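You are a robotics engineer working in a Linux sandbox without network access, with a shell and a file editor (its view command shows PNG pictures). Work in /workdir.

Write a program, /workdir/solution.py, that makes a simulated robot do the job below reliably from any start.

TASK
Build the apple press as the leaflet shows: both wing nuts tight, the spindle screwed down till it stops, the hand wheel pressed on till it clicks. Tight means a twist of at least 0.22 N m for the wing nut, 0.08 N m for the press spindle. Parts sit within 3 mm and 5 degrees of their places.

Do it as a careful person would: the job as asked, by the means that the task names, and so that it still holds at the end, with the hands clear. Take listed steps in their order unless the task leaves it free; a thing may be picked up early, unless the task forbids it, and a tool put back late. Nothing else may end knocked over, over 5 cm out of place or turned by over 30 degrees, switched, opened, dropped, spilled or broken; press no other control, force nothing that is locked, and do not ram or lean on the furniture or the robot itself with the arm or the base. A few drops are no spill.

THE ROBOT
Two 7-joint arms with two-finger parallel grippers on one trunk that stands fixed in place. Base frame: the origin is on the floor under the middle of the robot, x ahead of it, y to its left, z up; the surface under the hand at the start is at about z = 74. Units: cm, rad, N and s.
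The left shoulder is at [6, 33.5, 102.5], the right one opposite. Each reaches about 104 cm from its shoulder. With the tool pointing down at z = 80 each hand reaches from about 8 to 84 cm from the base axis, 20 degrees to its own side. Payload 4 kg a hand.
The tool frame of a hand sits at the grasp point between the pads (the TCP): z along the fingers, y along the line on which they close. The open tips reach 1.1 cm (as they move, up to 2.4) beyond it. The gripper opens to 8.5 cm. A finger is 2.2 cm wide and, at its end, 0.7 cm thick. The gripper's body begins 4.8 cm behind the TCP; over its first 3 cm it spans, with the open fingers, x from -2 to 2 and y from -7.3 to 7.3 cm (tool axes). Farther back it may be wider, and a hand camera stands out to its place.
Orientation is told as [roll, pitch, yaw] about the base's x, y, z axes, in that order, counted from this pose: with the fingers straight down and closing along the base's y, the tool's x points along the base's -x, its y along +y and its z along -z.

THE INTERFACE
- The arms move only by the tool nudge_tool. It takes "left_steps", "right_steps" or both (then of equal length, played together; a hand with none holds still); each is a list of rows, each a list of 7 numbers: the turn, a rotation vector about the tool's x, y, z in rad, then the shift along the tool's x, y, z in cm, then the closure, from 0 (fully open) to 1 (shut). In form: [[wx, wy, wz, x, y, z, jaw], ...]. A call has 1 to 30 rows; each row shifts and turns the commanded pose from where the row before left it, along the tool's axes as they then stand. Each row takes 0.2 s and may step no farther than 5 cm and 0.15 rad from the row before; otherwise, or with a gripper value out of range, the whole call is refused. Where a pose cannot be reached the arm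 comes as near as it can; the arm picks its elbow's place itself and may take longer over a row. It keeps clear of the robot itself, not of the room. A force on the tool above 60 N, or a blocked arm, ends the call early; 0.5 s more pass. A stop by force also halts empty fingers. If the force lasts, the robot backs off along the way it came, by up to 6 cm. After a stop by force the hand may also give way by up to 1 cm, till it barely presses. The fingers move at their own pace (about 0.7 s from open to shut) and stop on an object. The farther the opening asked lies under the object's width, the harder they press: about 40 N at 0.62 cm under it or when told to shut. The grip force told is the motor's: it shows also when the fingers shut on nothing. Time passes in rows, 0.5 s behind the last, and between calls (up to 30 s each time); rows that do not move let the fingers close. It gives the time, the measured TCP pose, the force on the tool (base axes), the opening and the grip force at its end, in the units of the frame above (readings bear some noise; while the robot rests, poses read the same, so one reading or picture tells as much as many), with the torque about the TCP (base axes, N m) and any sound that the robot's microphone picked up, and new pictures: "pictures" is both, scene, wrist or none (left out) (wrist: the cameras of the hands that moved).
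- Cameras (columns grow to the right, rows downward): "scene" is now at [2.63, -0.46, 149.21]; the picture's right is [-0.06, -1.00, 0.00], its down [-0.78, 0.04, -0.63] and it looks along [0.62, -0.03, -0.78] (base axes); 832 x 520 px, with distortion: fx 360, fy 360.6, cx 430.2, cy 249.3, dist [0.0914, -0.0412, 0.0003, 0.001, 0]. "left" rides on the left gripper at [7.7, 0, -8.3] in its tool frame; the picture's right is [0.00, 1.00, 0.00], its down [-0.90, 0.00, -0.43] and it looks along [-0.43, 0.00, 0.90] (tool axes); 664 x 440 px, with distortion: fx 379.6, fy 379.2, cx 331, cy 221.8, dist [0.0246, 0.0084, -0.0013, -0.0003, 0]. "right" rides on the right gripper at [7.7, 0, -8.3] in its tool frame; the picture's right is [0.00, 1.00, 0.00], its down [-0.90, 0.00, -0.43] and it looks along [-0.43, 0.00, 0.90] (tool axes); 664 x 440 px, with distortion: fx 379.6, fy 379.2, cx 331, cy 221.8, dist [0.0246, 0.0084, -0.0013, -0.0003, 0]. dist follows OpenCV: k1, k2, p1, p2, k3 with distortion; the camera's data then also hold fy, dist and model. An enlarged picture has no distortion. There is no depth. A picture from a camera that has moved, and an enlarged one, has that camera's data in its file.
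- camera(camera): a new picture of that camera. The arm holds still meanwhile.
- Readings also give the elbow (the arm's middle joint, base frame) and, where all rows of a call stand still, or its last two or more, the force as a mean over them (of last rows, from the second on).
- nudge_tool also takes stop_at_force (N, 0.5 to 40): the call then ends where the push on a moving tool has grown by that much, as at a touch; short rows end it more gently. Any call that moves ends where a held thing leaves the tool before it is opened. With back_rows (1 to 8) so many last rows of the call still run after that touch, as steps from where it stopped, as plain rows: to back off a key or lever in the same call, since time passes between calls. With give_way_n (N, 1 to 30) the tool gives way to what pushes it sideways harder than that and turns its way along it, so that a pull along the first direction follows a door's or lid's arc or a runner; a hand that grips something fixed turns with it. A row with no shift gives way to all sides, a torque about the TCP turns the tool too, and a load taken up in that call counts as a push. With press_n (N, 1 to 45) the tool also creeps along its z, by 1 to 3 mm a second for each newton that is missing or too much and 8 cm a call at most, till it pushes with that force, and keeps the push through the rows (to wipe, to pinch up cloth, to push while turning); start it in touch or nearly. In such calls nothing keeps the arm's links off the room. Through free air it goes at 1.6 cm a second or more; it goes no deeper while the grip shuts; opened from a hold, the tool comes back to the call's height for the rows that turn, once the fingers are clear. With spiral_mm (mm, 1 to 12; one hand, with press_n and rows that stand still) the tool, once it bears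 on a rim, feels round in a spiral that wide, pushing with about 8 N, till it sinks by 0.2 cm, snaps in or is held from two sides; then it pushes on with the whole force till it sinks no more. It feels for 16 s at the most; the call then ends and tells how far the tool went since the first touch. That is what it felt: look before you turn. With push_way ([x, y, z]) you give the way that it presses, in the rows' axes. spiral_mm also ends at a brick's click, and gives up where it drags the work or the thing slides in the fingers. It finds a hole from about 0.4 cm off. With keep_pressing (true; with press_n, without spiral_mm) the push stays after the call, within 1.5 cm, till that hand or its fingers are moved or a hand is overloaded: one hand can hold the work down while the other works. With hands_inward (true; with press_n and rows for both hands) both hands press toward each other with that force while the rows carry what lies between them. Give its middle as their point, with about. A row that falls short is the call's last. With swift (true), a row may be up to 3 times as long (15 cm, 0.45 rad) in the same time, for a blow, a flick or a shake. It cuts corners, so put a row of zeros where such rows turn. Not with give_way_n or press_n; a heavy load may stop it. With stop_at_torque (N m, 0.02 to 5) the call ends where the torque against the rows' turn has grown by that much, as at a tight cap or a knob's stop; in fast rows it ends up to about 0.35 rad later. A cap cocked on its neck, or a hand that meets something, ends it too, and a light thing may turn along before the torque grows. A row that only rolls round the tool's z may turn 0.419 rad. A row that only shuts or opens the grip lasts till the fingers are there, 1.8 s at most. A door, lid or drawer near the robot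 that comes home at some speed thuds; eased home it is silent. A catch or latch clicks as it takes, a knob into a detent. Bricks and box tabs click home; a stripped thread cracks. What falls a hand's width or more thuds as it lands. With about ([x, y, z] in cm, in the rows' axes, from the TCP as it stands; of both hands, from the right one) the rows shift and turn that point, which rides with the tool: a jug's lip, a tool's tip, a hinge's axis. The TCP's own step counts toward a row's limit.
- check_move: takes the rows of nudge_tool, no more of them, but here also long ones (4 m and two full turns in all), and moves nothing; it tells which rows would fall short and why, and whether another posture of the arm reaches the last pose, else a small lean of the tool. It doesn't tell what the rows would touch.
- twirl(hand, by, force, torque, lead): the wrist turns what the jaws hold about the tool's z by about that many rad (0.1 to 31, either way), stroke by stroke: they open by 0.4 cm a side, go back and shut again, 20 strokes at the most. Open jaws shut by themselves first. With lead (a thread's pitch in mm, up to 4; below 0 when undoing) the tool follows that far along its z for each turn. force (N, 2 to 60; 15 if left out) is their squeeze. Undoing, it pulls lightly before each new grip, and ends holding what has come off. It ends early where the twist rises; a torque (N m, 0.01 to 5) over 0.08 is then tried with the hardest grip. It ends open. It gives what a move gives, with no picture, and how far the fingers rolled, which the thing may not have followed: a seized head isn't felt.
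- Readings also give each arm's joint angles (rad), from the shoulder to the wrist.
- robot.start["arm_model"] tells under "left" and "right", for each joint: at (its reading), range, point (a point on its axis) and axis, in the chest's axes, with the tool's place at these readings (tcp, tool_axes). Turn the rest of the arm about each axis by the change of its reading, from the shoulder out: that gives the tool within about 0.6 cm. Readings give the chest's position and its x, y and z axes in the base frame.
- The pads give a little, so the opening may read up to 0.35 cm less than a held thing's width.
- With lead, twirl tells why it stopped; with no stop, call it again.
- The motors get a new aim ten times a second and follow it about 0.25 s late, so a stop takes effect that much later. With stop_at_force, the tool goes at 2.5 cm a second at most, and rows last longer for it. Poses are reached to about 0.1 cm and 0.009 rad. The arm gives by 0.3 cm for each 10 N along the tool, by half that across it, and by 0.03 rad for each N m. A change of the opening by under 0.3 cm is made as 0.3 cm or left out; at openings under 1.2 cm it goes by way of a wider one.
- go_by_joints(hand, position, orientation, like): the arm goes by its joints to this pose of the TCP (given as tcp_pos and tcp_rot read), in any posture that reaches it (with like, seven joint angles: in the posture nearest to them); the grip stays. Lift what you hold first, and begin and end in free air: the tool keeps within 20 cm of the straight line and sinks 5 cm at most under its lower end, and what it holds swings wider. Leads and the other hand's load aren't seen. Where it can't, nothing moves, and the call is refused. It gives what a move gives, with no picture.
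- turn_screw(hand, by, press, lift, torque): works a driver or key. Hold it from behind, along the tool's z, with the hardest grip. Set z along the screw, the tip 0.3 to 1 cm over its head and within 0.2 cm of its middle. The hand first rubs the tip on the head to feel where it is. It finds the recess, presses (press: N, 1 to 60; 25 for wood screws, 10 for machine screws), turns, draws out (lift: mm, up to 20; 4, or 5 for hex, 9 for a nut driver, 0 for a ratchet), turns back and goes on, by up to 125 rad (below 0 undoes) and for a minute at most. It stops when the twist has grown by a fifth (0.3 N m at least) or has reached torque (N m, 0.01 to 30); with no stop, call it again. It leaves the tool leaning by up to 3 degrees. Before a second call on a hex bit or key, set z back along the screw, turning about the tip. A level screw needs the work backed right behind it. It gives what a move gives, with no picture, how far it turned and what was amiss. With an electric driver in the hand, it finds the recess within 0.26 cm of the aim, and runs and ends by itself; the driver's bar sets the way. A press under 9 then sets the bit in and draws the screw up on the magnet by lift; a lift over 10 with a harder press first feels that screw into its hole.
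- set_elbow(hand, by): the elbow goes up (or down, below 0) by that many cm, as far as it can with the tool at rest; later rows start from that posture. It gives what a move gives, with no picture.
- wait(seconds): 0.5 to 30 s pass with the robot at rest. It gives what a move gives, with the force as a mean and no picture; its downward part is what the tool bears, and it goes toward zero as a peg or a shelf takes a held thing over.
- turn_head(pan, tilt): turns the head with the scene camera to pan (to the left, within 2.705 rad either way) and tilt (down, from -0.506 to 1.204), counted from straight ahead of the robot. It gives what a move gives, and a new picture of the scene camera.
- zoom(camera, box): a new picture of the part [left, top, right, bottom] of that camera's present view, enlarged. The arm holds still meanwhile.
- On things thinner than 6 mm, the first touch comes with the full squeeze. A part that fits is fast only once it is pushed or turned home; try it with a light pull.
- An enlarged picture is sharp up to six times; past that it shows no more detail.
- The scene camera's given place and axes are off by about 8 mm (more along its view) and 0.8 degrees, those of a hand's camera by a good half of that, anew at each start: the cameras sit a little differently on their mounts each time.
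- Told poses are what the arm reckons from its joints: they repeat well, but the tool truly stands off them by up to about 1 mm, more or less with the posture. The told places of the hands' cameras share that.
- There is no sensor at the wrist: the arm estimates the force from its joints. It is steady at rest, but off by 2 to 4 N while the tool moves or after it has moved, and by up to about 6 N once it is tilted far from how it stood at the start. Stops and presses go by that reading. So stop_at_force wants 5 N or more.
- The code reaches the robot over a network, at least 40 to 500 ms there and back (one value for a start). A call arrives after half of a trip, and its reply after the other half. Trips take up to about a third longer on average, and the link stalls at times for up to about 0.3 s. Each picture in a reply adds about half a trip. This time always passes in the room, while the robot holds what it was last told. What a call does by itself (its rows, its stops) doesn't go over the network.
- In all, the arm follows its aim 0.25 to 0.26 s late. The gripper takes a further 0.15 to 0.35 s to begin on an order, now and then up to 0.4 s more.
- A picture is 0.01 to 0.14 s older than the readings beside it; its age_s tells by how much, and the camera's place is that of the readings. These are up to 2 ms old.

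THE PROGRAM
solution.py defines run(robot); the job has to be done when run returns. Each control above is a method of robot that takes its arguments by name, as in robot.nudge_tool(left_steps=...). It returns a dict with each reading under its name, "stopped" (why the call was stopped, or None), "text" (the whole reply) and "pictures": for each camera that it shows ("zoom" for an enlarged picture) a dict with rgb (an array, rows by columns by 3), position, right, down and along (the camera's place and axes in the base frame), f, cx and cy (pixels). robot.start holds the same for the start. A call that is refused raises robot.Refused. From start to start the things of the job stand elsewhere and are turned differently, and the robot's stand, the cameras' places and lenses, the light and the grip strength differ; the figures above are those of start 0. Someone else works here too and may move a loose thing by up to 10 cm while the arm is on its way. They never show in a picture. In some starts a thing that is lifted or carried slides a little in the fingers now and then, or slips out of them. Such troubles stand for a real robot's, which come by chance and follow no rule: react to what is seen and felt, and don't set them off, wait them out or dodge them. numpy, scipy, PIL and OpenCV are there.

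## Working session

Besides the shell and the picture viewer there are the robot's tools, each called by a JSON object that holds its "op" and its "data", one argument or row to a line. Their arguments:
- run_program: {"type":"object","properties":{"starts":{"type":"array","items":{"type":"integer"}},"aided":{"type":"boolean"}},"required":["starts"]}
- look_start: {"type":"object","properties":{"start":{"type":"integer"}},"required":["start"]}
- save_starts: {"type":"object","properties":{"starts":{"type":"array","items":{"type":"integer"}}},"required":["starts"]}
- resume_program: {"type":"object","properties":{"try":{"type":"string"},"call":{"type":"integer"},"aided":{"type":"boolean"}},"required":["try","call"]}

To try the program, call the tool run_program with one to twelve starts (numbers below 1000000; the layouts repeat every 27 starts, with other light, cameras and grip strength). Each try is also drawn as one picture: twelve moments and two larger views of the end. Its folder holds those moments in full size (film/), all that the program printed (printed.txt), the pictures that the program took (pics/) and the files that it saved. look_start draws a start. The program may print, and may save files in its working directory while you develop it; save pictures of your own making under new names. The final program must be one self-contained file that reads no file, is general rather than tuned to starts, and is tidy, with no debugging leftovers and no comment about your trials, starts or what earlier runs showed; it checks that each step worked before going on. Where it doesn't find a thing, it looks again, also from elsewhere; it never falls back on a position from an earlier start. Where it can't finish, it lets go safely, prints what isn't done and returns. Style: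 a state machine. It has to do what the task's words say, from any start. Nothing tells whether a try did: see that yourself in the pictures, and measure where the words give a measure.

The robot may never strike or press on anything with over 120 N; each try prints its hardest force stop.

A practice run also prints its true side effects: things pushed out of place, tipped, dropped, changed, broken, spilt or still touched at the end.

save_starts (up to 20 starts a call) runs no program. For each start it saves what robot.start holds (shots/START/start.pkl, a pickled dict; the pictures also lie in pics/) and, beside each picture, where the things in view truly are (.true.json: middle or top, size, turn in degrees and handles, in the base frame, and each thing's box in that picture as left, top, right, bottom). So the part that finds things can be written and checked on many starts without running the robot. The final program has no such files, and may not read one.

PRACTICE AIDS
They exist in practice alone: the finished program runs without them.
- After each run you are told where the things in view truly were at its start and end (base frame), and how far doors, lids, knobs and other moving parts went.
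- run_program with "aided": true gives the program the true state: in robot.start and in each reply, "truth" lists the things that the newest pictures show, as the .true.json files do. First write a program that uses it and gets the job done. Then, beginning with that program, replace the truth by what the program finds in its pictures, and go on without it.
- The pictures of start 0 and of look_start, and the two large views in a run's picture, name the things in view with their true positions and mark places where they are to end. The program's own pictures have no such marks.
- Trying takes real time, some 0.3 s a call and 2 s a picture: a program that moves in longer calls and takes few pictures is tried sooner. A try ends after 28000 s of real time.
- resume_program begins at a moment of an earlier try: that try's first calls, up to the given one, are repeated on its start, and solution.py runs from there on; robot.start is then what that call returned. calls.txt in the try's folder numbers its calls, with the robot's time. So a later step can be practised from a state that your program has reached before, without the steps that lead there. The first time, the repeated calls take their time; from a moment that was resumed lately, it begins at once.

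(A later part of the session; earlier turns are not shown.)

{"op": "run_program", "data": {
  "starts": [122,123,124,125,126,127,128,129]
}}

```text
start 122: the program ran to its end; ended at 1816 s after 1013 calls; force stops 0; side effects: none; picture: runs/032_start122/film.png
truly, at the start (base frame, cm): steel juice cup middle [78.0, -32.3, 75.8], turned 85.0 degrees; juice pan middle [66.5, -16.0, 75.3], turned -90.0 degrees; basket stave middle [48.7, 46.7, 79.1], turned -80.0 degrees; basket stave middle [49.4, 42.7, 79.1], turned -80.0 degrees; basket stave middle [50.1, 38.8, 79.1], turned -80.0 degrees; basket stave middle [50.8, 34.8, 79.1], turned -80.0 degrees; basket stave middle [51.5, 30.9, 79.1], turned -80.0 degrees; basket stave middle [53.6, 47.5, 79.1], turned -80.0 degrees; basket stave middle [54.3, 43.6, 79.1], turned -80.0 degrees; basket stave middle [55.0, 39.7, 79.1], turned -80.0 degrees; basket stave middle [55.7, 35.7, 79.1], turned -80.0 degrees; basket stave middle [56.4, 31.8, 79.1], turned -80.0 degrees; basket hoop middle [73.2, 33.2, 74.9], turned 42.0 degrees; pressing plate middle [67.6, 54.0, 78.3], turned 17.0 degrees; cross beam middle [51.0, -17.4, 75.0], turned -91.0 degrees; wing nut middle [83.4, -12.4, 74.7], turned 49.0 degrees
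truly, at the end (base frame, cm): steel juice cup middle [55.7, 9.9, 77.0], turned 100.0 degrees; juice pan middle [66.2, 10.0, 80.9], turned -89.0 degrees; basket stave middle [66.0, 15.0, 84.5], turned -162.0 degrees; basket stave middle [71.8, 13.1, 84.5], turned -54.0 degrees; basket stave middle [71.9, 7.0, 84.5], turned 54.0 degrees; basket stave middle [69.2, 15.0, 84.5], turned -18.0 degrees; basket stave middle [69.3, 5.1, 84.5], turned 18.0 degrees; basket stave middle [66.1, 5.1, 84.5], turned 162.0 degrees; basket stave middle [62.4, 9.9, 84.5], turned 91.0 degrees; basket stave middle [63.4, 13.0, 84.5], turned 54.0 degrees; basket stave middle [63.5, 6.9, 84.5], turned -54.0 degrees; basket stave middle [72.9, 10.1, 84.5], turned -89.0 degrees; basket hoop middle [67.6, 10.1, 88.5], turned 42.0 degrees; pressing plate middle [67.7, 10.0, 85.9], turned -134.0 degrees; cross beam middle [67.6, 10.1, 93.4], turned -90.0 degrees; wing nut middle [67.5, 20.1, 95.5], turned -37.0 degrees
The apple press is built.

start 123: the program ran to its end; ended at 1961 s after 1093 calls; force stops 0; side effects: none; picture: runs/032_start123/film.png
truly, at the start (base frame, cm): steel juice cup middle [76.7, -36.9, 75.8], turned 133.0 degrees; juice pan middle [70.4, -13.2, 75.3], turned -87.0 degrees; basket stave middle [50.8, 47.8, 79.1], turned -88.0 degrees; basket stave middle [50.9, 43.8, 79.1], turned -88.0 degrees; basket stave middle [51.0, 39.8, 79.1], turned -88.0 degrees; basket stave middle [51.2, 35.8, 79.1], turned -88.0 degrees; basket stave middle [51.3, 31.8, 79.1], turned -88.0 degrees; basket stave middle [55.8, 48.0, 79.1], turned -88.0 degrees; basket stave middle [55.9, 44.0, 79.1], turned -88.0 degrees; basket stave middle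 [56.0, 40.0, 79.1], turned -88.0 degrees; basket stave middle [56.1, 36.0, 79.1], turned -88.0 degrees; basket stave middle [56.3, 32.0, 79.1], turned -88.0 degrees; basket hoop middle [72.3, 32.6, 74.9], turned -72.0 degrees; pressing plate middle [72.3, 48.6, 78.3], turned -143.0 degrees; cross beam middle [47.3, -19.4, 75.0], turned -89.0 degrees; wing nut middle [80.7, 4.0, 74.7], turned -20.0 degrees
truly, at the end (base frame, cm): steel juice cup middle [55.9, 10.1, 77.0], turned 164.0 degrees; juice pan middle [66.2, 10.1, 80.9], turned -90.0 degrees; basket stave middle [69.1, 5.1, 84.5], turned -162.0 degrees; basket stave middle [71.8, 13.1, 84.5], turned 126.0 degrees; basket stave middle [69.2, 15.0, 84.5], turned 162.0 degrees; basket stave middle [63.4, 13.1, 84.5], turned -126.0 degrees; basket stave middle [66.0, 15.0, 84.5], turned 18.0 degrees; basket stave middle [72.7, 10.0, 84.5], turned 90.0 degrees; basket stave middle [71.7, 7.0, 84.5], turned -126.0 degrees; basket stave middle [66.0, 5.1, 84.5], turned 162.0 degrees; basket stave middle [62.4, 10.1, 84.5], turned 90.0 degrees; basket stave middle [63.3, 7.0, 84.5], turned -54.0 degrees; basket hoop middle [67.6, 10.0, 88.5], turned -73.0 degrees; pressing plate middle [67.6, 10.0, 85.9], turned -158.0 degrees; cross beam middle [67.5, 9.9, 93.4], turned -90.0 degrees; wing nut middle [67.5, 20.1, 95.5], turned 60.0 degrees
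The apple press is built.

start 124: the program ran to its end; ended at 1944 s after 1065 calls; force stops 0; side effects: none; picture: runs/032_start124/film.png
truly, at the start (base frame, cm): steel juice cup middle [53.2, -37.0, 75.8], turned -48.0 degrees; juice pan middle [70.6, -9.6, 75.3], turned -84.0 degrees; basket stave middle [54.1, 54.1, 79.1], turned -85.0 degrees; basket stave middle [54.4, 50.1, 79.1], turned -85.0 degrees; basket stave middle [54.7, 46.1, 79.1], turned -85.0 degrees; basket stave middle [55.0, 42.1, 79.1], turned -85.0 degrees; basket stave middle [55.3, 38.1, 79.1], turned -85.0 degrees; basket stave middle [59.1, 54.5, 79.1], turned -85.0 degrees; basket stave middle [59.4, 50.5, 79.1], turned -85.0 degrees; basket stave middle [59.7, 46.5, 79.1], turned -85.0 degrees; basket stave middle [60.0, 42.5, 79.1], turned -85.0 degrees; basket stave middle [60.3, 38.5, 79.1], turned -85.0 degrees; basket hoop middle [78.0, 36.9, 74.9], turned 9.0 degrees; pressing plate middle [83.3, 60.3, 78.3], turned 118.0 degrees; cross beam middle [48.6, -12.3, 75.0], turned -83.0 degrees; wing nut middle [80.6, 10.3, 74.7], turned 56.0 degrees
truly, at the end (base frame, cm): steel juice cup middle [55.9, 15.0, 77.0], turned 42.0 degrees; juice pan middle [66.2, 15.0, 80.9], turned -91.0 degrees; basket stave middle [72.9, 15.0, 84.5], turned 89.0 degrees; basket stave middle [71.9, 18.0, 84.5], turned 125.0 degrees; basket stave middle [69.3, 19.9, 84.5], turned 162.0 degrees; basket stave middle [69.2, 10.0, 84.5], turned -163.0 degrees; basket stave middle [66.1, 20.0, 84.5], turned -162.0 degrees; basket stave middle [62.4, 15.1, 84.5], turned 90.0 degrees; basket stave middle [71.8, 11.9, 84.5], turned -127.0 degrees; basket stave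 middle [63.4, 18.1, 84.5], turned -127.0 degrees; basket stave middle [66.0, 10.1, 84.5], turned 161.0 degrees; basket stave middle [63.4, 11.9, 84.5], turned 126.0 degrees; basket hoop middle [67.6, 15.0, 88.5], turned -45.0 degrees; pressing plate middle [67.6, 15.1, 85.9], turned 58.0 degrees; cross beam middle [67.5, 14.9, 93.4], turned -90.0 degrees; wing nut middle [67.5, 4.9, 95.5], turned 54.0 degrees
The apple press is built.

start 125: the program ran to its end; ended at 1769 s after 989 calls; force stops 0; side effects: none; picture: runs/032_start125/film.png
truly, at the start (base frame, cm): steel juice cup middle [87.1, -39.3, 75.8], turned -163.0 degrees; juice pan middle [71.9, -30.4, 75.3], turned -99.0 degrees; basket stave middle [47.8, 28.5, 79.1], turned -88.0 degrees; basket stave middle [48.0, 24.5, 79.1], turned -88.0 degrees; basket stave middle [48.1, 20.5, 79.1], turned -88.0 degrees; basket stave middle [48.3, 16.5, 79.1], turned -88.0 degrees; basket stave middle [48.4, 12.5, 79.1], turned -88.0 degrees; basket stave middle [52.8, 28.7, 79.1], turned -88.0 degrees; basket stave middle [53.0, 24.7, 79.1], turned -88.0 degrees; basket stave middle [53.1, 20.7, 79.1], turned -88.0 degrees; basket stave middle [53.3, 16.7, 79.1], turned -88.0 degrees; basket stave middle [53.4, 12.7, 79.1], turned -88.0 degrees; basket hoop middle [65.3, 17.3, 74.9], turned -105.0 degrees; pressing plate middle [72.7, 34.1, 78.3], turned 104.0 degrees; cross beam middle [54.6, -34.9, 75.0], turned 97.0 degrees; wing nut middle [78.7, -16.6, 74.7], turned 77.0 degrees
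truly, at the end (base frame, cm): steel juice cup middle [55.6, -4.9, 77.0], turned -179.0 degrees; juice pan middle [66.2, -5.0, 80.9], turned -90.0 degrees; basket stave middle [63.3, -2.0, 84.5], turned 54.0 degrees; basket stave middle [66.0, -10.0, 84.5], turned 162.0 degrees; basket stave middle [72.8, -5.1, 84.5], turned -90.0 degrees; basket stave middle [69.1, -0.1, 84.5], turned -18.0 degrees; basket stave middle [69.2, -10.0, 84.5], turned -162.0 degrees; basket stave middle [62.4, -5.0, 84.5], turned -90.0 degrees; basket stave middle [63.4, -8.1, 84.5], turned -54.0 degrees; basket stave middle [66.0, -0.1, 84.5], turned 18.0 degrees; basket stave middle [71.8, -2.0, 84.5], turned -54.0 degrees; basket stave middle [71.8, -8.1, 84.5], turned -126.0 degrees; basket hoop middle [67.7, -5.0, 88.5], turned -118.0 degrees; pressing plate middle [67.7, -5.0, 85.9], turned 118.0 degrees; cross beam middle [67.5, -4.9, 93.4], turned -90.0 degrees; wing nut middle [67.5, 5.1, 95.5], turned 42.0 degrees
The apple press is built.

start 126: the program ran to its end; ended at 2087 s after 983 calls; force stops 0; side effects: none; picture: runs/032_start126/film.png
truly, at the start (base frame, cm): steel juice cup middle [58.3, -43.5, 75.8], turned 174.0 degrees; juice pan middle [69.6, -18.7, 75.3], turned -86.0 degrees; basket stave middle [50.4, 42.1, 79.1], turned -80.0 degrees; basket stave middle [51.2, 38.1, 79.1], turned -80.0 degrees; basket stave middle [51.9, 34.2, 79.1], turned -80.0 degrees; basket stave middle [52.6, 30.3, 79.1], turned -80.0 degrees; basket stave middle [53.3, 26.3, 79.1], turned -80.0 degrees; basket stave middle [55.4, 43.0, 79.1], turned -80.0 degrees; basket stave middle [56.1, 39.0, 79.1], turned -80.0 degrees; basket stave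 middle [56.8, 35.1, 79.1], turned -80.0 degrees; basket stave middle [57.5, 31.2, 79.1], turned -80.0 degrees; basket stave middle [58.2, 27.2, 79.1], turned -80.0 degrees; basket hoop middle [73.4, 28.6, 74.9], turned -82.0 degrees; pressing plate middle [83.7, 50.0, 78.3], turned 19.0 degrees; cross beam middle [48.0, -22.9, 75.0], turned -85.0 degrees; wing nut middle [83.2, -19.4, 74.7], turned -91.0 degrees
truly, at the end (base frame, cm): steel juice cup middle [55.8, 4.9, 77.0], turned -103.0 degrees; juice pan middle [65.9, 5.0, 80.9], turned -90.0 degrees; basket stave middle [62.2, 5.0, 84.5], turned 90.0 degrees; basket stave middle [63.2, 1.9, 84.5], turned -54.0 degrees; basket stave middle [71.6, 1.9, 84.5], turned 54.0 degrees; basket stave middle [68.9, 9.9, 84.5], turned -18.0 degrees; basket stave middle [69.0, 0.1, 84.5], turned 18.0 degrees; basket stave middle [63.1, 8.0, 84.5], turned -126.0 degrees; basket stave middle [65.7, 9.9, 84.5], turned 18.0 degrees; basket stave middle [65.8, 0.0, 84.5], turned -18.0 degrees; basket stave middle [71.5, 8.1, 84.5], turned -54.0 degrees; basket stave middle [72.5, 5.1, 84.5], turned -90.0 degrees; basket hoop middle [67.4, 5.1, 88.5], turned -81.0 degrees; pressing plate middle [67.5, 5.0, 85.9], turned -56.0 degrees; cross beam middle [67.4, 5.1, 93.4], turned -90.0 degrees; wing nut middle [67.5, 15.1, 95.5], turned 55.0 degrees
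The apple press is built.

start 127: the program ran to its end; ended at 1813 s after 993 calls; force stops 0; side effects: none; picture: runs/032_start127/film.png
truly, at the start (base frame, cm): steel juice cup middle [55.7, -48.5, 75.8], turned 126.0 degrees; juice pan middle [65.4, -24.9, 75.3], turned -82.0 degrees; basket stave middle [57.2, 39.2, 79.1], turned -112.0 degrees; basket stave middle [55.7, 35.5, 79.1], turned -112.0 degrees; basket stave middle [54.2, 31.8, 79.1], turned -112.0 degrees; basket stave middle [52.7, 28.1, 79.1], turned -112.0 degrees; basket stave middle [51.2, 24.4, 79.1], turned -112.0 degrees; basket stave middle [61.9, 37.4, 79.1], turned -112.0 degrees; basket stave middle [60.4, 33.6, 79.1], turned -112.0 degrees; basket stave middle [58.8, 29.9, 79.1], turned -112.0 degrees; basket stave middle [57.3, 26.2, 79.1], turned -112.0 degrees; basket stave middle [55.8, 22.5, 79.1], turned -112.0 degrees; basket hoop middle [75.9, 26.1, 74.9], turned -70.0 degrees; pressing plate middle [84.4, 41.2, 78.3], turned 78.0 degrees; cross beam middle [50.7, -28.1, 75.0], turned -94.0 degrees; wing nut middle [47.0, -5.6, 74.7], turned 153.0 degrees
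truly, at the end (base frame, cm): steel juice cup middle [55.9, 0.0, 77.0], turned -130.0 degrees; juice pan middle [66.0, -0.1, 80.9], turned -90.0 degrees; basket stave middle [63.2, -3.1, 84.5], turned 126.0 degrees; basket stave middle [63.2, 3.0, 84.5], turned -126.0 degrees; basket stave middle [62.2, -0.1, 84.5], turned 90.0 degrees; basket stave middle [71.6, -3.2, 84.5], turned -126.0 degrees; basket stave middle [68.9, -5.0, 84.5], turned -162.0 degrees; basket stave middle [69.0, 4.8, 84.5], turned 162.0 degrees; basket stave middle [71.6, 2.9, 84.5], turned 126.0 degrees; basket stave middle [65.8, -5.0, 84.5], turned 162.0 degrees; basket stave middle [65.8, 4.8, 84.5], turned -162.0 degrees; basket stave middle [72.6, -0.2, 84.5], turned -90.0 degrees; basket hoop middle [67.4, 0.0, 88.5], turned -99.0 degrees; pressing plate middle [67.5, 0.0, 85.9], turned 18.0 degrees; cross beam middle [67.5, 0.0, 93.4], turned -90.0 degrees; wing nut middle [67.5, -10.1, 95.5], turned 35.0 degrees
The apple press is built.

start 128: the program ran to its end; ended at 714 s after 263 calls; force stops 0; side effects: none; picture: runs/032_start128/film.png
truly, at the start (base frame, cm): steel juice cup middle [59.9, -40.9, 75.8], turned 64.0 degrees; juice pan middle [72.2, -24.7, 75.3], turned -73.0 degrees; basket stave middle [57.1, 33.7, 79.1], turned -88.0 degrees; basket stave middle [57.2, 29.7, 79.1], turned -88.0 degrees; basket stave middle [57.3, 25.7, 79.1], turned -88.0 degrees; basket stave middle [57.5, 21.7, 79.1], turned -88.0 degrees; basket stave middle [57.6, 17.7, 79.1], turned -88.0 degrees; basket stave middle [62.1, 33.9, 79.1], turned -88.0 degrees; basket stave middle [62.2, 29.9, 79.1], turned -88.0 degrees; basket stave middle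 [62.3, 25.9, 79.1], turned -88.0 degrees; basket stave middle [62.5, 21.9, 79.1], turned -88.0 degrees; basket stave middle [62.6, 17.9, 79.1], turned -88.0 degrees; basket hoop middle [77.4, 28.7, 74.9], turned -81.0 degrees; pressing plate middle [64.4, 48.3, 78.3], turned 104.0 degrees; cross beam middle [50.8, -31.6, 75.0], turned 86.0 degrees; wing nut middle [54.9, -47.9, 74.7], turned -124.0 degrees
truly, at the end (base frame, cm): steel juice cup middle [60.9, 0.0, 77.0], turned 155.0 degrees; juice pan middle [71.2, 0.0, 80.9], turned -90.0 degrees; basket stave middle [88.5, 3.3, 74.4], turned -6.0 degrees; basket stave middle [57.2, 29.7, 79.1], turned -88.0 degrees; basket stave middle [57.3, 25.7, 79.1], turned -88.0 degrees; basket stave middle [57.5, 21.7, 79.1], turned -88.0 degrees; basket stave middle [57.6, 17.8, 79.1], turned -88.0 degrees; basket stave middle [62.1, 33.9, 79.1], turned -88.0 degrees; basket stave middle [62.2, 29.9, 79.1], turned -88.0 degrees; basket stave middle [62.3, 25.9, 79.1], turned -88.0 degrees; basket stave middle [62.5, 21.9, 79.1], turned -88.0 degrees; basket stave middle [62.6, 17.9, 79.1], turned -88.0 degrees; basket hoop middle [77.4, 28.7, 74.9], turned -81.0 degrees; pressing plate middle [64.4, 48.3, 78.3], turned 104.0 degrees; cross beam middle [50.8, -31.6, 75.0], turned 86.0 degrees; wing nut middle [54.9, -47.9, 74.7], turned -124.0 degrees
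Not done: stave, hoop, plate, beam, nut, spindle, wheel. Last trouble: the stave is not seen where it should be.

start 129: the program ran to its end; ended at 1732 s after 946 calls; force stops 0; side effects: none; picture: runs/032_start129/film.png
truly, at the start (base frame, cm): steel juice cup middle [57.7, -44.3, 75.8], turned 140.0 degrees; juice pan middle [74.2, -18.9, 75.3], turned -89.0 degrees; basket stave middle [53.0, 41.9, 79.1], turned -88.0 degrees; basket stave middle [53.2, 37.9, 79.1], turned -88.0 degrees; basket stave middle [53.4, 33.9, 79.1], turned -88.0 degrees; basket stave middle [53.5, 29.9, 79.1], turned -88.0 degrees; basket stave middle [53.7, 25.9, 79.1], turned -88.0 degrees; basket stave middle [58.0, 42.1, 79.1], turned -88.0 degrees; basket stave middle [58.2, 38.1, 79.1], turned -88.0 degrees; basket stave middle [58.4, 34.1, 79.1], turned -88.0 degrees; basket stave middle [58.5, 30.1, 79.1], turned -88.0 degrees; basket stave middle [58.7, 26.1, 79.1], turned -88.0 degrees; basket hoop middle [72.0, 26.4, 74.9], turned 97.0 degrees; pressing plate middle [72.2, 46.6, 78.3], turned 80.0 degrees; cross beam middle [48.2, -23.0, 75.0], turned -87.0 degrees; wing nut middle [48.4, -0.5, 74.7], turned -67.0 degrees
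truly, at the end (base frame, cm): steel juice cup middle [55.9, 5.1, 77.0], turned -131.0 degrees; juice pan middle [66.2, 5.1, 80.9], turned -90.0 degrees; basket stave middle [66.0, 0.2, 84.5], turned 162.0 degrees; basket stave middle [63.4, 8.2, 84.5], turned -126.0 degrees; basket stave middle [71.8, 2.0, 84.5], turned 54.0 degrees; basket stave middle [69.2, 10.0, 84.5], turned -18.0 degrees; basket stave middle [69.2, 0.1, 84.5], turned 18.0 degrees; basket stave middle [71.8, 8.1, 84.5], turned 126.0 degrees; basket stave middle [63.4, 2.1, 84.5], turned 126.0 degrees; basket stave middle [62.4, 5.1, 84.5], turned 90.0 degrees; basket stave middle [66.0, 10.0, 84.5], turned 18.0 degrees; basket stave middle [72.8, 5.1, 84.5], turned -90.0 degrees; basket hoop middle [67.6, 5.1, 88.5], turned 68.0 degrees; pressing plate middle [67.5, 5.0, 85.9], turned 80.0 degrees; cross beam middle [67.6, 5.0, 93.4], turned -90.0 degrees; wing nut middle [67.5, -5.1, 95.5], turned 42.0 degrees
The apple press is built.
```

```bash
cd /workdir
cat runs/032_start128/log.txt | cut -c1-220 | tail -150
```

```text
[3 11]    swing left drift 0.97 -> 0.06 True
[10 28]    swing right drift 0.72 -> 0.11 True
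[16 35] >> survey
[27 59]    swing left drift 0.46 -> 0.03 True
[35 73]    find base None
[35 73]    find leaflet (array([88.653, -1.847, 74.   ]), -5, array([0., 0., 1.]))
[35 73]    find rack (array([ 91.751, -12.77 ,  74.   ]), 175, array([0., 0., 1.]))
[35 73]    find pan (array([ 73.575, -24.259,  74.   ]), -162, array([0., 0., 1.]))
[35 73]    find hoop (array([77.475, 28.684, 74.   ]), 0, array([0., 0., 1.]))
[35 73]    find plate (array([64.504, 48.356, 74.   ]), 0, array([0., 0., 1.]))
[35 73]    find stand (array([ 72.02 , -39.402,  74.   ]), 0, array([0., 0., 1.]))
[35 73]    find beam (array([ 50.848, -31.512,  74.   ]), 176, array([0., 0., 1.]))
[35 73]    find wheel (array([ 96.515, -32.695,  74.   ]), 0, array([0., 0., 1.]))
[35 73]    find spindle (array([ 79.077, -48.727,  74.56 ]), -24, array([0.   , 0.991, 0.13 ]))
[35 73]    find cup (array([ 59.915, -40.793,  74.   ]), -1, array([0., 0., 1.]))
[35 73]    find nut (array([ 55.852, -48.47 ,  74.75 ]), -124, array([0., 1., 0.]))
[35 73]    find nut (array([ 67.87 , -48.595,  74.75 ]), -27, array([0., 1., 0.]))
[35 73]    survey cpu 23
[35 73] >> survey
[53 127]    find base (array([72.588,  0.09 , 74.   ]), 0, array([0., 0., 1.]))
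[53 127] == PLAN 0 cup [ 59.915 -40.793  74.   ] right w 4.8 cost 0.0 lean 0 0 
[56 135]    match cup sup 0.95 n 129 d [-0.043 -0.094 -0.083] deg [0. 0. 0.] col 0.30
[59 141]    match cup sup 0.96 n 124 d [ 0.016  0.03  -0.041] deg [ 0.  0. -0.] col 0.33
[61 147]    grasp gap 4.730 sq 43.300 F [ 0.3 -0.2 -0.1] cpu 0
[65 155]    match cup sup 0.90 n 101 d [-0.117 -0.023 -0.14 ] deg [-0.1 -0.2  0. ] col 0.00
[65 155]    match base sup 0.76 n 43 d [-0.132  0.017  0.   ] deg [0. 0. 0.] col 0.00
[67 161]   <nudge_tool> stopped in row 16 (right hand): FORCE F [0.3 0.2 1.3] T [-0.19  0.06  0.05]
[67 161]    insert d [-0.068 -0.006 -0.165] deg [-0.3  0.   0.2] cpu 0
[72 167]    match cup sup 0.88 n 216 d [ 0.02  -0.044 -0.088] deg [ 0.1 -0.5 -0. ] col 0.00
[72 167] == PLAN 1 pan [ 73.575 -24.259  74.   ] right w 0.4 cost 0.1 lean 15 15 
[75 173]    match pan sup 0.93 n 519 d [-0.145 -0.024 -0.141] deg [ 0.   0.  -0.3] col 1.38
[78 179]    match pan sup 0.92 n 181 d [-0.038  0.    -0.026] deg [0.  0.  0.4] col 1.38
[80 184]    grasp gap 0.310 sq 40.100 F [ 1.2  0.  -4.3] cpu 0
[84 193]    match pan sup 0.90 n 165 d [0.165 0.454 0.008] deg [-0.2 -0.4  4. ] col 0.00
[84 193]    match base sup 0.69 n 111 d [-0.081 -0.274  0.   ] deg [0. 0. 0.] col 0.00
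[86 201]   <nudge_tool> stopped in row 22 (right hand): FORCE F [ 0.8  2.8 -1. ] T [ 0.07  0.17 -0.05]
[86 201]    insert d [-0.061  0.123 -0.237] deg [0.2 0.1 0. ] cpu 0
[91 207]    match pan sup 0.90 n 857 d [ 0.039  0.153 -0.17 ] deg [-0.  -0.2  0. ] col 0.00
[91 207] == PLAN 2 stave [ 88.55  -20.516  74.6  ] right w 2.6 cost 4.5 lean 32 32 
[95 218]    match stave sup 0.24 n 136 d [ 0.064 -0.005 -0.001] deg [ 0.   0.1 -0.1] col 0.00
[95 218] !! TROUBLE in approach : the stave is not seen where it should be
[95 218] >> recover
[96 220] >> search
[104 230]    match base sup 0.63 n 798 d [0.105 0.308 0.   ] deg [0. 0. 0.] col 0.00
[104 230]    match rack sup 0.40 n 420 d [ 0.058 -0.069  0.   ] deg [0. 0. 0.] col 0.00
[104 230]    match rack sup 0.49 n 436 d [ 0.17  -0.542  0.   ] deg [0. 0. 0.] col 0.00
[104 230]    match rack sup 0.49 n 434 d [ 0.173 -0.532 -0.035] deg [ 0.   0.  -0.3] col 0.00
[104 230]    find rack (array([ 91.87 , -13.302,  74.   ]), 174, array([0., 0., 1.]))
[104 230]    match stave sup 0.19 n 559 d [-0.236  0.311  0.011] deg [0.  0.  1.7] col 0.00
[104 230]    hunt stave None
[104 230]    search cpu 16
[104 230] >> survey
[115 269]    swing left drift 0.64 -> 0.01 True
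[123 282]    match stave sup 0.24 n 141 d [-0.549  0.587 -0.   ] deg [ 0.   0.  -2.3] col 0.00
[123 282]    hunt stave [57.101 33.098 79.068] tilt 10 
[123 282]    survey cpu 24
[123 282] == PLAN 2 stave [57.042 32.286 74.642] left w 2.6 cost 0.9 lean 29 28 
[125 311]    swing right drift 0.50 -> 0.02 True
[127 313]    match stave sup 0.44 n 155 d [ 0.003  0.457 -0.001] deg [-0.6 -2.4  0.3] col 0.00
[130 319]    match stave sup 0.44 n 160 d [ 0.356  0.    -0.001] deg [0.  0.  0.9] col 0.00
[132 323]    grasp gap 2.650 sq 38.400 F [-2.8  1.7  0.2] cpu 0
[137 334]    match stave sup 0.34 n 140 d [ 0.553 -0.04  -0.268] deg [ 0.1 -1.5  0.6] col 0.00
[137 334]    match pan sup 0.63 n 79 d [ 0.07  -0.149  0.   ] deg [0. 0. 0.] col 0.00
[139 340]   <nudge_tool> stopped in row 15 (left hand): FORCE F [-1.2  1.4  0.9] T [-0.11 -0.11 -0.25]
[141 344]   <nudge_tool> stopped in row 10 (left hand): FORCE F [-2.4  2.5  2.5] T [-0.28 -0.1  -0.27]
[143 348]   <nudge_tool> stopped in row 9 (left hand): FORCE F [-0.9  1.7  0.9] T [ 0.03 -0.15 -0.33]
[145 352]   <nudge_tool> stopped in row 10 (left hand): FORCE F [-1.6  2.5  1.2] T [-0.17 -0.39 -0.25]
[147 356]   <nudge_tool> stopped in row 10 (left hand): FORCE F [-2.8  1.9  2.1] T [-0.05 -0.24 -0.22]
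[149 360]   <nudge_tool> stopped in row 11 (left hand): FORCE F [-2.6  1.   0.4] T [-0.04 -0.25 -0.25]
[151 364]   <nudge_tool> stopped in row 10 (left hand): FORCE F [-2.6  1.4  1.2] T [-0.02 -0.23 -0.32]
[151 364]    insert d [0.491 0.045 1.038] deg [-0.  -0.5 -0.2] cpu 0
[156 370]    match stave sup 0.46 n 262 d [ 0.136 -0.016  0.19 ] deg [ 2.2  2.4 -0. ] col 0.00
[156 370] !! TROUBLE in inspect : the stave does not sit right
[156 370] >> recover
[157 372] == PLAN 2 stave [77.917 -0.023 80.19 ] left w 2.6 cost 0.8 lean 38 40 
[159 375]    match stave sup 0.36 n 134 d [-0.334  0.109  0.002] deg [-0.2 -0.6  0.1] col 0.00
[159 375] !! TROUBLE in approach : the stave is not seen where it should be
[159 375] >> recover
[160 378] >> search
[170 396]    match base sup 0.71 n 1797 d [-0.06  0.09  0.  ] deg [0. 0. 0.] col 0.00
[170 396]    match rack sup 0.59 n 360 d [-0.054  0.306  0.   ] deg [0. 0. 0.] col 0.00
[170 396]    match base sup 0.78 n 1788 d [ 0.     0.021 -0.134] deg [ 0.  0. -0.] col 0.00
[170 396]    match stave sup 0.23 n 574 d [-0.115 -0.182  0.   ] deg [-0.  -0.   1.5] col 0.00
[170 396]    hunt stave [88.014  6.487 74.518] tilt 90 
[170 396]    search cpu 17
[170 396] == PLAN 2 stave [88.384 10.972 74.45 ] left w 2.2 cost 12.4 lean 52 52 STAGE
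[174 431]    match stave sup 0.97 n 229 d [ 0.028  0.094 -0.018] deg [-0.  -0.  -0.4] col 0.12
[177 437]    match stave sup 0.85 n 222 d [ 0.018 -0.024 -0.066] deg [-0. -0.  0.] col 0.00
[178 439] !! TROUBLE in grasp : the fingers missed the stave
[178 439] >> recover
[180 444] >> search
[189 459]    match base sup 0.79 n 1054 d [ 0.121 -0.041  0.   ] deg [0. 0. 0.] col 0.00
[189 459]    match rack sup 0.52 n 322 d [0.138 0.141 0.   ] deg [0. 0. 0.] col 0.00
[189 459]    match stave sup 0.68 n 972 d [ 0.841 -0.541  0.104] deg [ 0.   0.  -4.3] col 0.11
[189 459]    hunt stave [88.558  6.082 74.581] tilt 90 
[189 459]    search cpu 15
[189 459]    choose cpu 8
[189 459] == PLAN 2 stave [89.306 10.519 74.45 ] left w 4.8 cost 18.5 lean 26 26 STAGE
[192 487]    match stave sup 0.86 n 226 d [-0.143  0.058 -0.025] deg [-0.  -0.   0.5] col 0.14
[195 492]    match stave sup 0.91 n 193 d [ 0.016 -0.002 -0.021] deg [-0.  0.  0.] col 0.00
[196 495] !! TROUBLE in grasp : the fingers missed the stave
[196 495] >> recover
[198 500] >> search
[208 515]    match base sup 0.80 n 984 d [-0.017 -0.001  0.   ] deg [0. 0. 0.] col 0.00
[208 515]    match rack sup 0.49 n 319 d [0.071 0.064 0.   ] deg [0. 0. 0.] col 0.00
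[208 515]    match rack sup 0.50 n 319 d [0.099 0.311 0.   ] deg [0. 0. 0.] col 0.00
[208 515]    match stave sup 0.29 n 768 d [ 0.061 -0.842  0.004] deg [-0.  -0.   2.9] col 0.08
[208 515]    hunt stave [88.666  4.589 74.56 ] tilt 90 
[208 515]    search cpu 16
[208 515] == PLAN 2 stave [89.142  9.063 74.45 ] left w 4.3 cost 19.0 lean 26 26 STAGE
[211 543]    match stave sup 0.78 n 215 d [-0.064  0.043 -0.014] deg [-0.  -0.  -0.1] col 0.10
[214 548]    match stave sup 0.89 n 141 d [ 0.009  0.008 -0.056] deg [-0.   0.  -0.1] col 0.00
[215 551] !! TROUBLE in grasp : the fingers missed the stave
[215 551] >> recover
[217 555] >> search
[226 570]    match base sup 0.81 n 912 d [-0.003 -0.027  0.   ] deg [0. 0. 0.] col 0.00
[226 570]    match rack sup 0.48 n 324 d [0.113 0.011 0.   ] deg [0. 0. 0.] col 0.00
[226 570]    match rack sup 0.48 n 324 d [0.121 0.039 0.   ] deg [0. 0. 0.] col 0.00
[226 570]    match stave sup 0.65 n 782 d [-0.055 -1.281  0.074] deg [ 0.  -0.   0.2] col 0.06
[226 570]    hunt stave [88.576  3.34  74.56 ] tilt 90 
[226 570]    search cpu 16
[226 570]    choose cpu 10
[226 570] == PLAN 2 stave [ 89.059 -16.579  74.6  ] right w 2.6 cost 4.7 lean 38 38 
[229 604]    match stave sup 0.39 n 133 d [-0.192  0.121 -0.001] deg [-0.3 -0.2  0. ] col 0.00
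[229 604] !! TROUBLE in approach : the stave is not seen where it should be
[229 604] >> recover
[230 606] >> search
[238 617]    match base sup 0.69 n 996 d [-0.088  0.11   0.   ] deg [0. 0. 0.] col 0.00
[238 617]    match rack sup 0.52 n 422 d [ 0.259 -0.319  0.   ] deg [0. 0. 0.] col 0.00
[238 617]    match rack sup 0.51 n 418 d [ 0.057 -0.006 -0.021] deg [ 0.   0.  -0.6] col 0.00
[238 617]    find rack None
[238 617]    match stave sup 0.36 n 543 d [1.001 0.394 0.021] deg [0.  0.  3.2] col 0.00
[238 617]    hunt stave None
[238 617]    search cpu 15
[238 617] >> survey
[249 657]    swing left drift 0.62 -> 0.01 True
[257 670]    match rack sup 0.67 n 224 d [-0.153  0.403  0.006] deg [ 0.   0.  -0.4] col 0.00
[257 670]    match stave sup 0.35 n 176 d [ 0.528 -0.343  0.011] deg [0.  0.  4.6] col 0.00
[257 670]    hunt stave None
[257 670]    survey cpu 24
[257 670]    choose cpu 9
[257 670] == PLAN 2 stave [90.016 -8.522 74.606] right w 2.6 cost 5.0 lean 38 38 
[260 706]    match stave sup 0.40 n 136 d [-0.069  0.204 -0.001] deg [-0.4 -0.1  0.4] col 0.00
[260 706] !! TROUBLE in approach : the stave is not seen where it should be
[260 706] >> recover
[261 708] >> finish
[263 714] cpu 232.150
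```

```bash
cd /workdir && for s in 122 123 124 125 126 127 129; do echo == $s; grep -E "TROUBLE|review |turns|>> centre|hunt|STAGE|REFUSED" runs/032_start$s/log.txt | cut -c1-170; done
```

```text
== 122
[317 573]    review hoop [0.252 0.007] plate [ 0.311 -0.03 ] cpu 2
[317 573] >> centre
[332 599]    review hoop [0.107 0.034] plate [ 0.292 -0.051] cpu 2
[332 599] >> centre
[347 627]    review hoop [0.119 0.047] plate [0.135 0.023] cpu 2
[530 956]    advance turns 6.035 cpu 0
[530 956] == PLAN 16 nut [ 82.48  -11.493  74.75 ] right w 3.7 cost 3.0 lean 26 26 STAGE
[592 1093] !! TROUBLE in inspect : the nut does not sit right
[769 1391]    advance turns 5.950 cpu 0
[977 1744]    advance turns 6.047 cpu 0
[1012 1812]    review hoop [0.007 0.017] plate [0.135 0.023] cpu 2
== 123
[33 57] == PLAN 0 nut [81.138  4.913 74.75 ] left w 1.6 cost 7.1 lean 26 26 STAGE
[40 97] !! TROUBLE in grasp : the nut is not between the fingers
[51 113]    hunt nut [85.201 11.349 74.735] tilt 91 
[51 113] == PLAN 0 nut [85.92  12.043 74.75 ] left w 1.5 cost 7.1 lean 39 39 STAGE
[296 581] !! TROUBLE in carry : the left hand was stopped on its way
[305 592]    hunt stave [59.323 22.465 78.362] tilt 162 
[370 720]    review hoop [ 0.086 -0.001] plate [ 0.084 -0.033] cpu 2
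[571 1092]    advance turns 6.128 cpu 0
[735 1395]    advance turns 5.857 cpu 0
[745 1418] == PLAN 17 spindle [50.964 -8.834 74.531] left w 2.9 cost 3.8 lean 8 8 STAGE
[1061 1892]    advance turns 6.488 cpu 0
[1092 1956]    review hoop [0.102 0.147] plate [ 0.084 -0.033] cpu 2
== 124
[34 58] == PLAN 0 nut [79.813 10.823 74.75 ] left w 1.3 cost 7.9 lean 26 26 STAGE
[313 583] !! TROUBLE in grasp : the hoop is not between the fingers
[325 599]    hunt hoop [86.865 34.593 74.924] tilt 0 
[369 690]    review hoop [ 0.231 -0.083] plate [ 0.346 -0.149] cpu 2
[369 690] >> centre
[384 716]    review hoop [0.206 0.112] plate [ 0.34  -0.144] cpu 2
[384 716] >> centre
[400 743]    review hoop [0.286 0.219] plate [ 0.355 -0.132] cpu 2
[400 743] >> centre
[416 770]    review hoop [ 0.103 -0.011] plate [ 0.334 -0.143] cpu 2
[416 770] >> centre
[431 794]    review hoop [0.111 0.006] plate [0.067 0.084] cpu 2
[615 1126]    advance turns 6.036 cpu 0
[615 1126] == PLAN 16 nut [55.986 -1.221 74.75 ] left w 4.0 cost 6.5 lean 8 8 STAGE
[807 1484]    advance turns 5.843 cpu 0
[807 1484] == PLAN 17 spindle [77.685  4.35  74.56 ] left w 2.9 cost 5.8 lean 25 25 STAGE
[1031 1873]    advance turns 6.038 cpu 0
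[1064 1939]    review hoop [0.084 0.052] plate [0.067 0.084] cpu 2
== 125
[85 166] !! TROUBLE in inspect : the pan does not sit right
[342 626]    review hoop [ 0.132 -0.083] plate [ 0.22  -0.041] cpu 2
[342 626] >> centre
[357 656]    review hoop [ 0.131 -0.073] plate [ 0.139 -0.068] cpu 2
[533 983]    advance turns 5.996 cpu 0
[533 983] == PLAN 16 nut [ 77.666 -16.292  74.75 ] right w 4.0 cost 7.1 lean 12 12 STAGE
[720 1323]    advance turns 6.024 cpu 0
[959 1708]    advance turns 6.048 cpu 0
[988 1762]    review hoop [ 0.08 -0.07] plate [ 0.139 -0.068] cpu 2
== 126
[133 296] == PLAN 5 stave [51.956 34.06  74.6  ] left w 0.9 cost 3.9 lean 0 0 STAGE
[256 556] !! TROUBLE in carry : the left hand was stopped on its way
[265 570]    hunt stave [63.534 37.186 74.441] tilt 90 
[265 570] == PLAN 10 stave [67.038 40.01  74.45 ] right w 2.6 cost 6.6 lean 46 44 STAGE
[371 811]    review hoop [-0.13   0.013] plate [-0.051 -0.031] cpu 2
[554 1201]    advance turns 6.072 cpu 0
[711 1540]    advance turns 5.932 cpu 0
[711 1540] == PLAN 17 spindle [ 63.003 -38.311  74.56 ] right w 2.9 cost 7.4 lean 25 25 STAGE
[944 1999]    advance turns 6.034 cpu 0
[982 2082]    review hoop [-0.115 -0.048] plate [-0.051 -0.031] cpu 2
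== 127
[41 94] !! TROUBLE in grasp : the cup is not between the fingers
[52 110]    hunt cup [ 58.013 -56.014  75.758] tilt 0 
[327 625]    review hoop [-0.119 -0.227] plate [-0.083 -0.305] cpu 2
[327 625] >> centre
[341 646]    review hoop [-0.082  0.   ] plate [-0.051 -0.261] cpu 2
[341 646] >> centre
[355 666]    review hoop [-0.082 -0.   ] plate [-0.058 -0.064] cpu 2
[538 1008]    advance turns 5.961 cpu 0
[699 1313]    advance turns 5.956 cpu 0
[961 1747]    advance turns 6.063 cpu 0
[992 1808]    review hoop [-0.115  0.049] plate [-0.058 -0.064] cpu 2
== 129
[134 259] == PLAN 5 stave [53.431 33.902 74.6  ] left w 0.9 cost 4.0 lean 0 0 STAGE
[334 622]    review hoop [0.111 0.08 ] plate [ 0.198 -0.008] cpu 2
[334 622] >> centre
[349 648]    review hoop [0.117 0.092] plate [-0.003  0.001] cpu 2
[527 978]    advance turns 5.969 cpu 0
[686 1281]    advance turns 5.948 cpu 0
[915 1667]    advance turns 6.074 cpu 0
[945 1727]    review hoop [0.005 0.168] plate [-0.003  0.001] cpu 2
```

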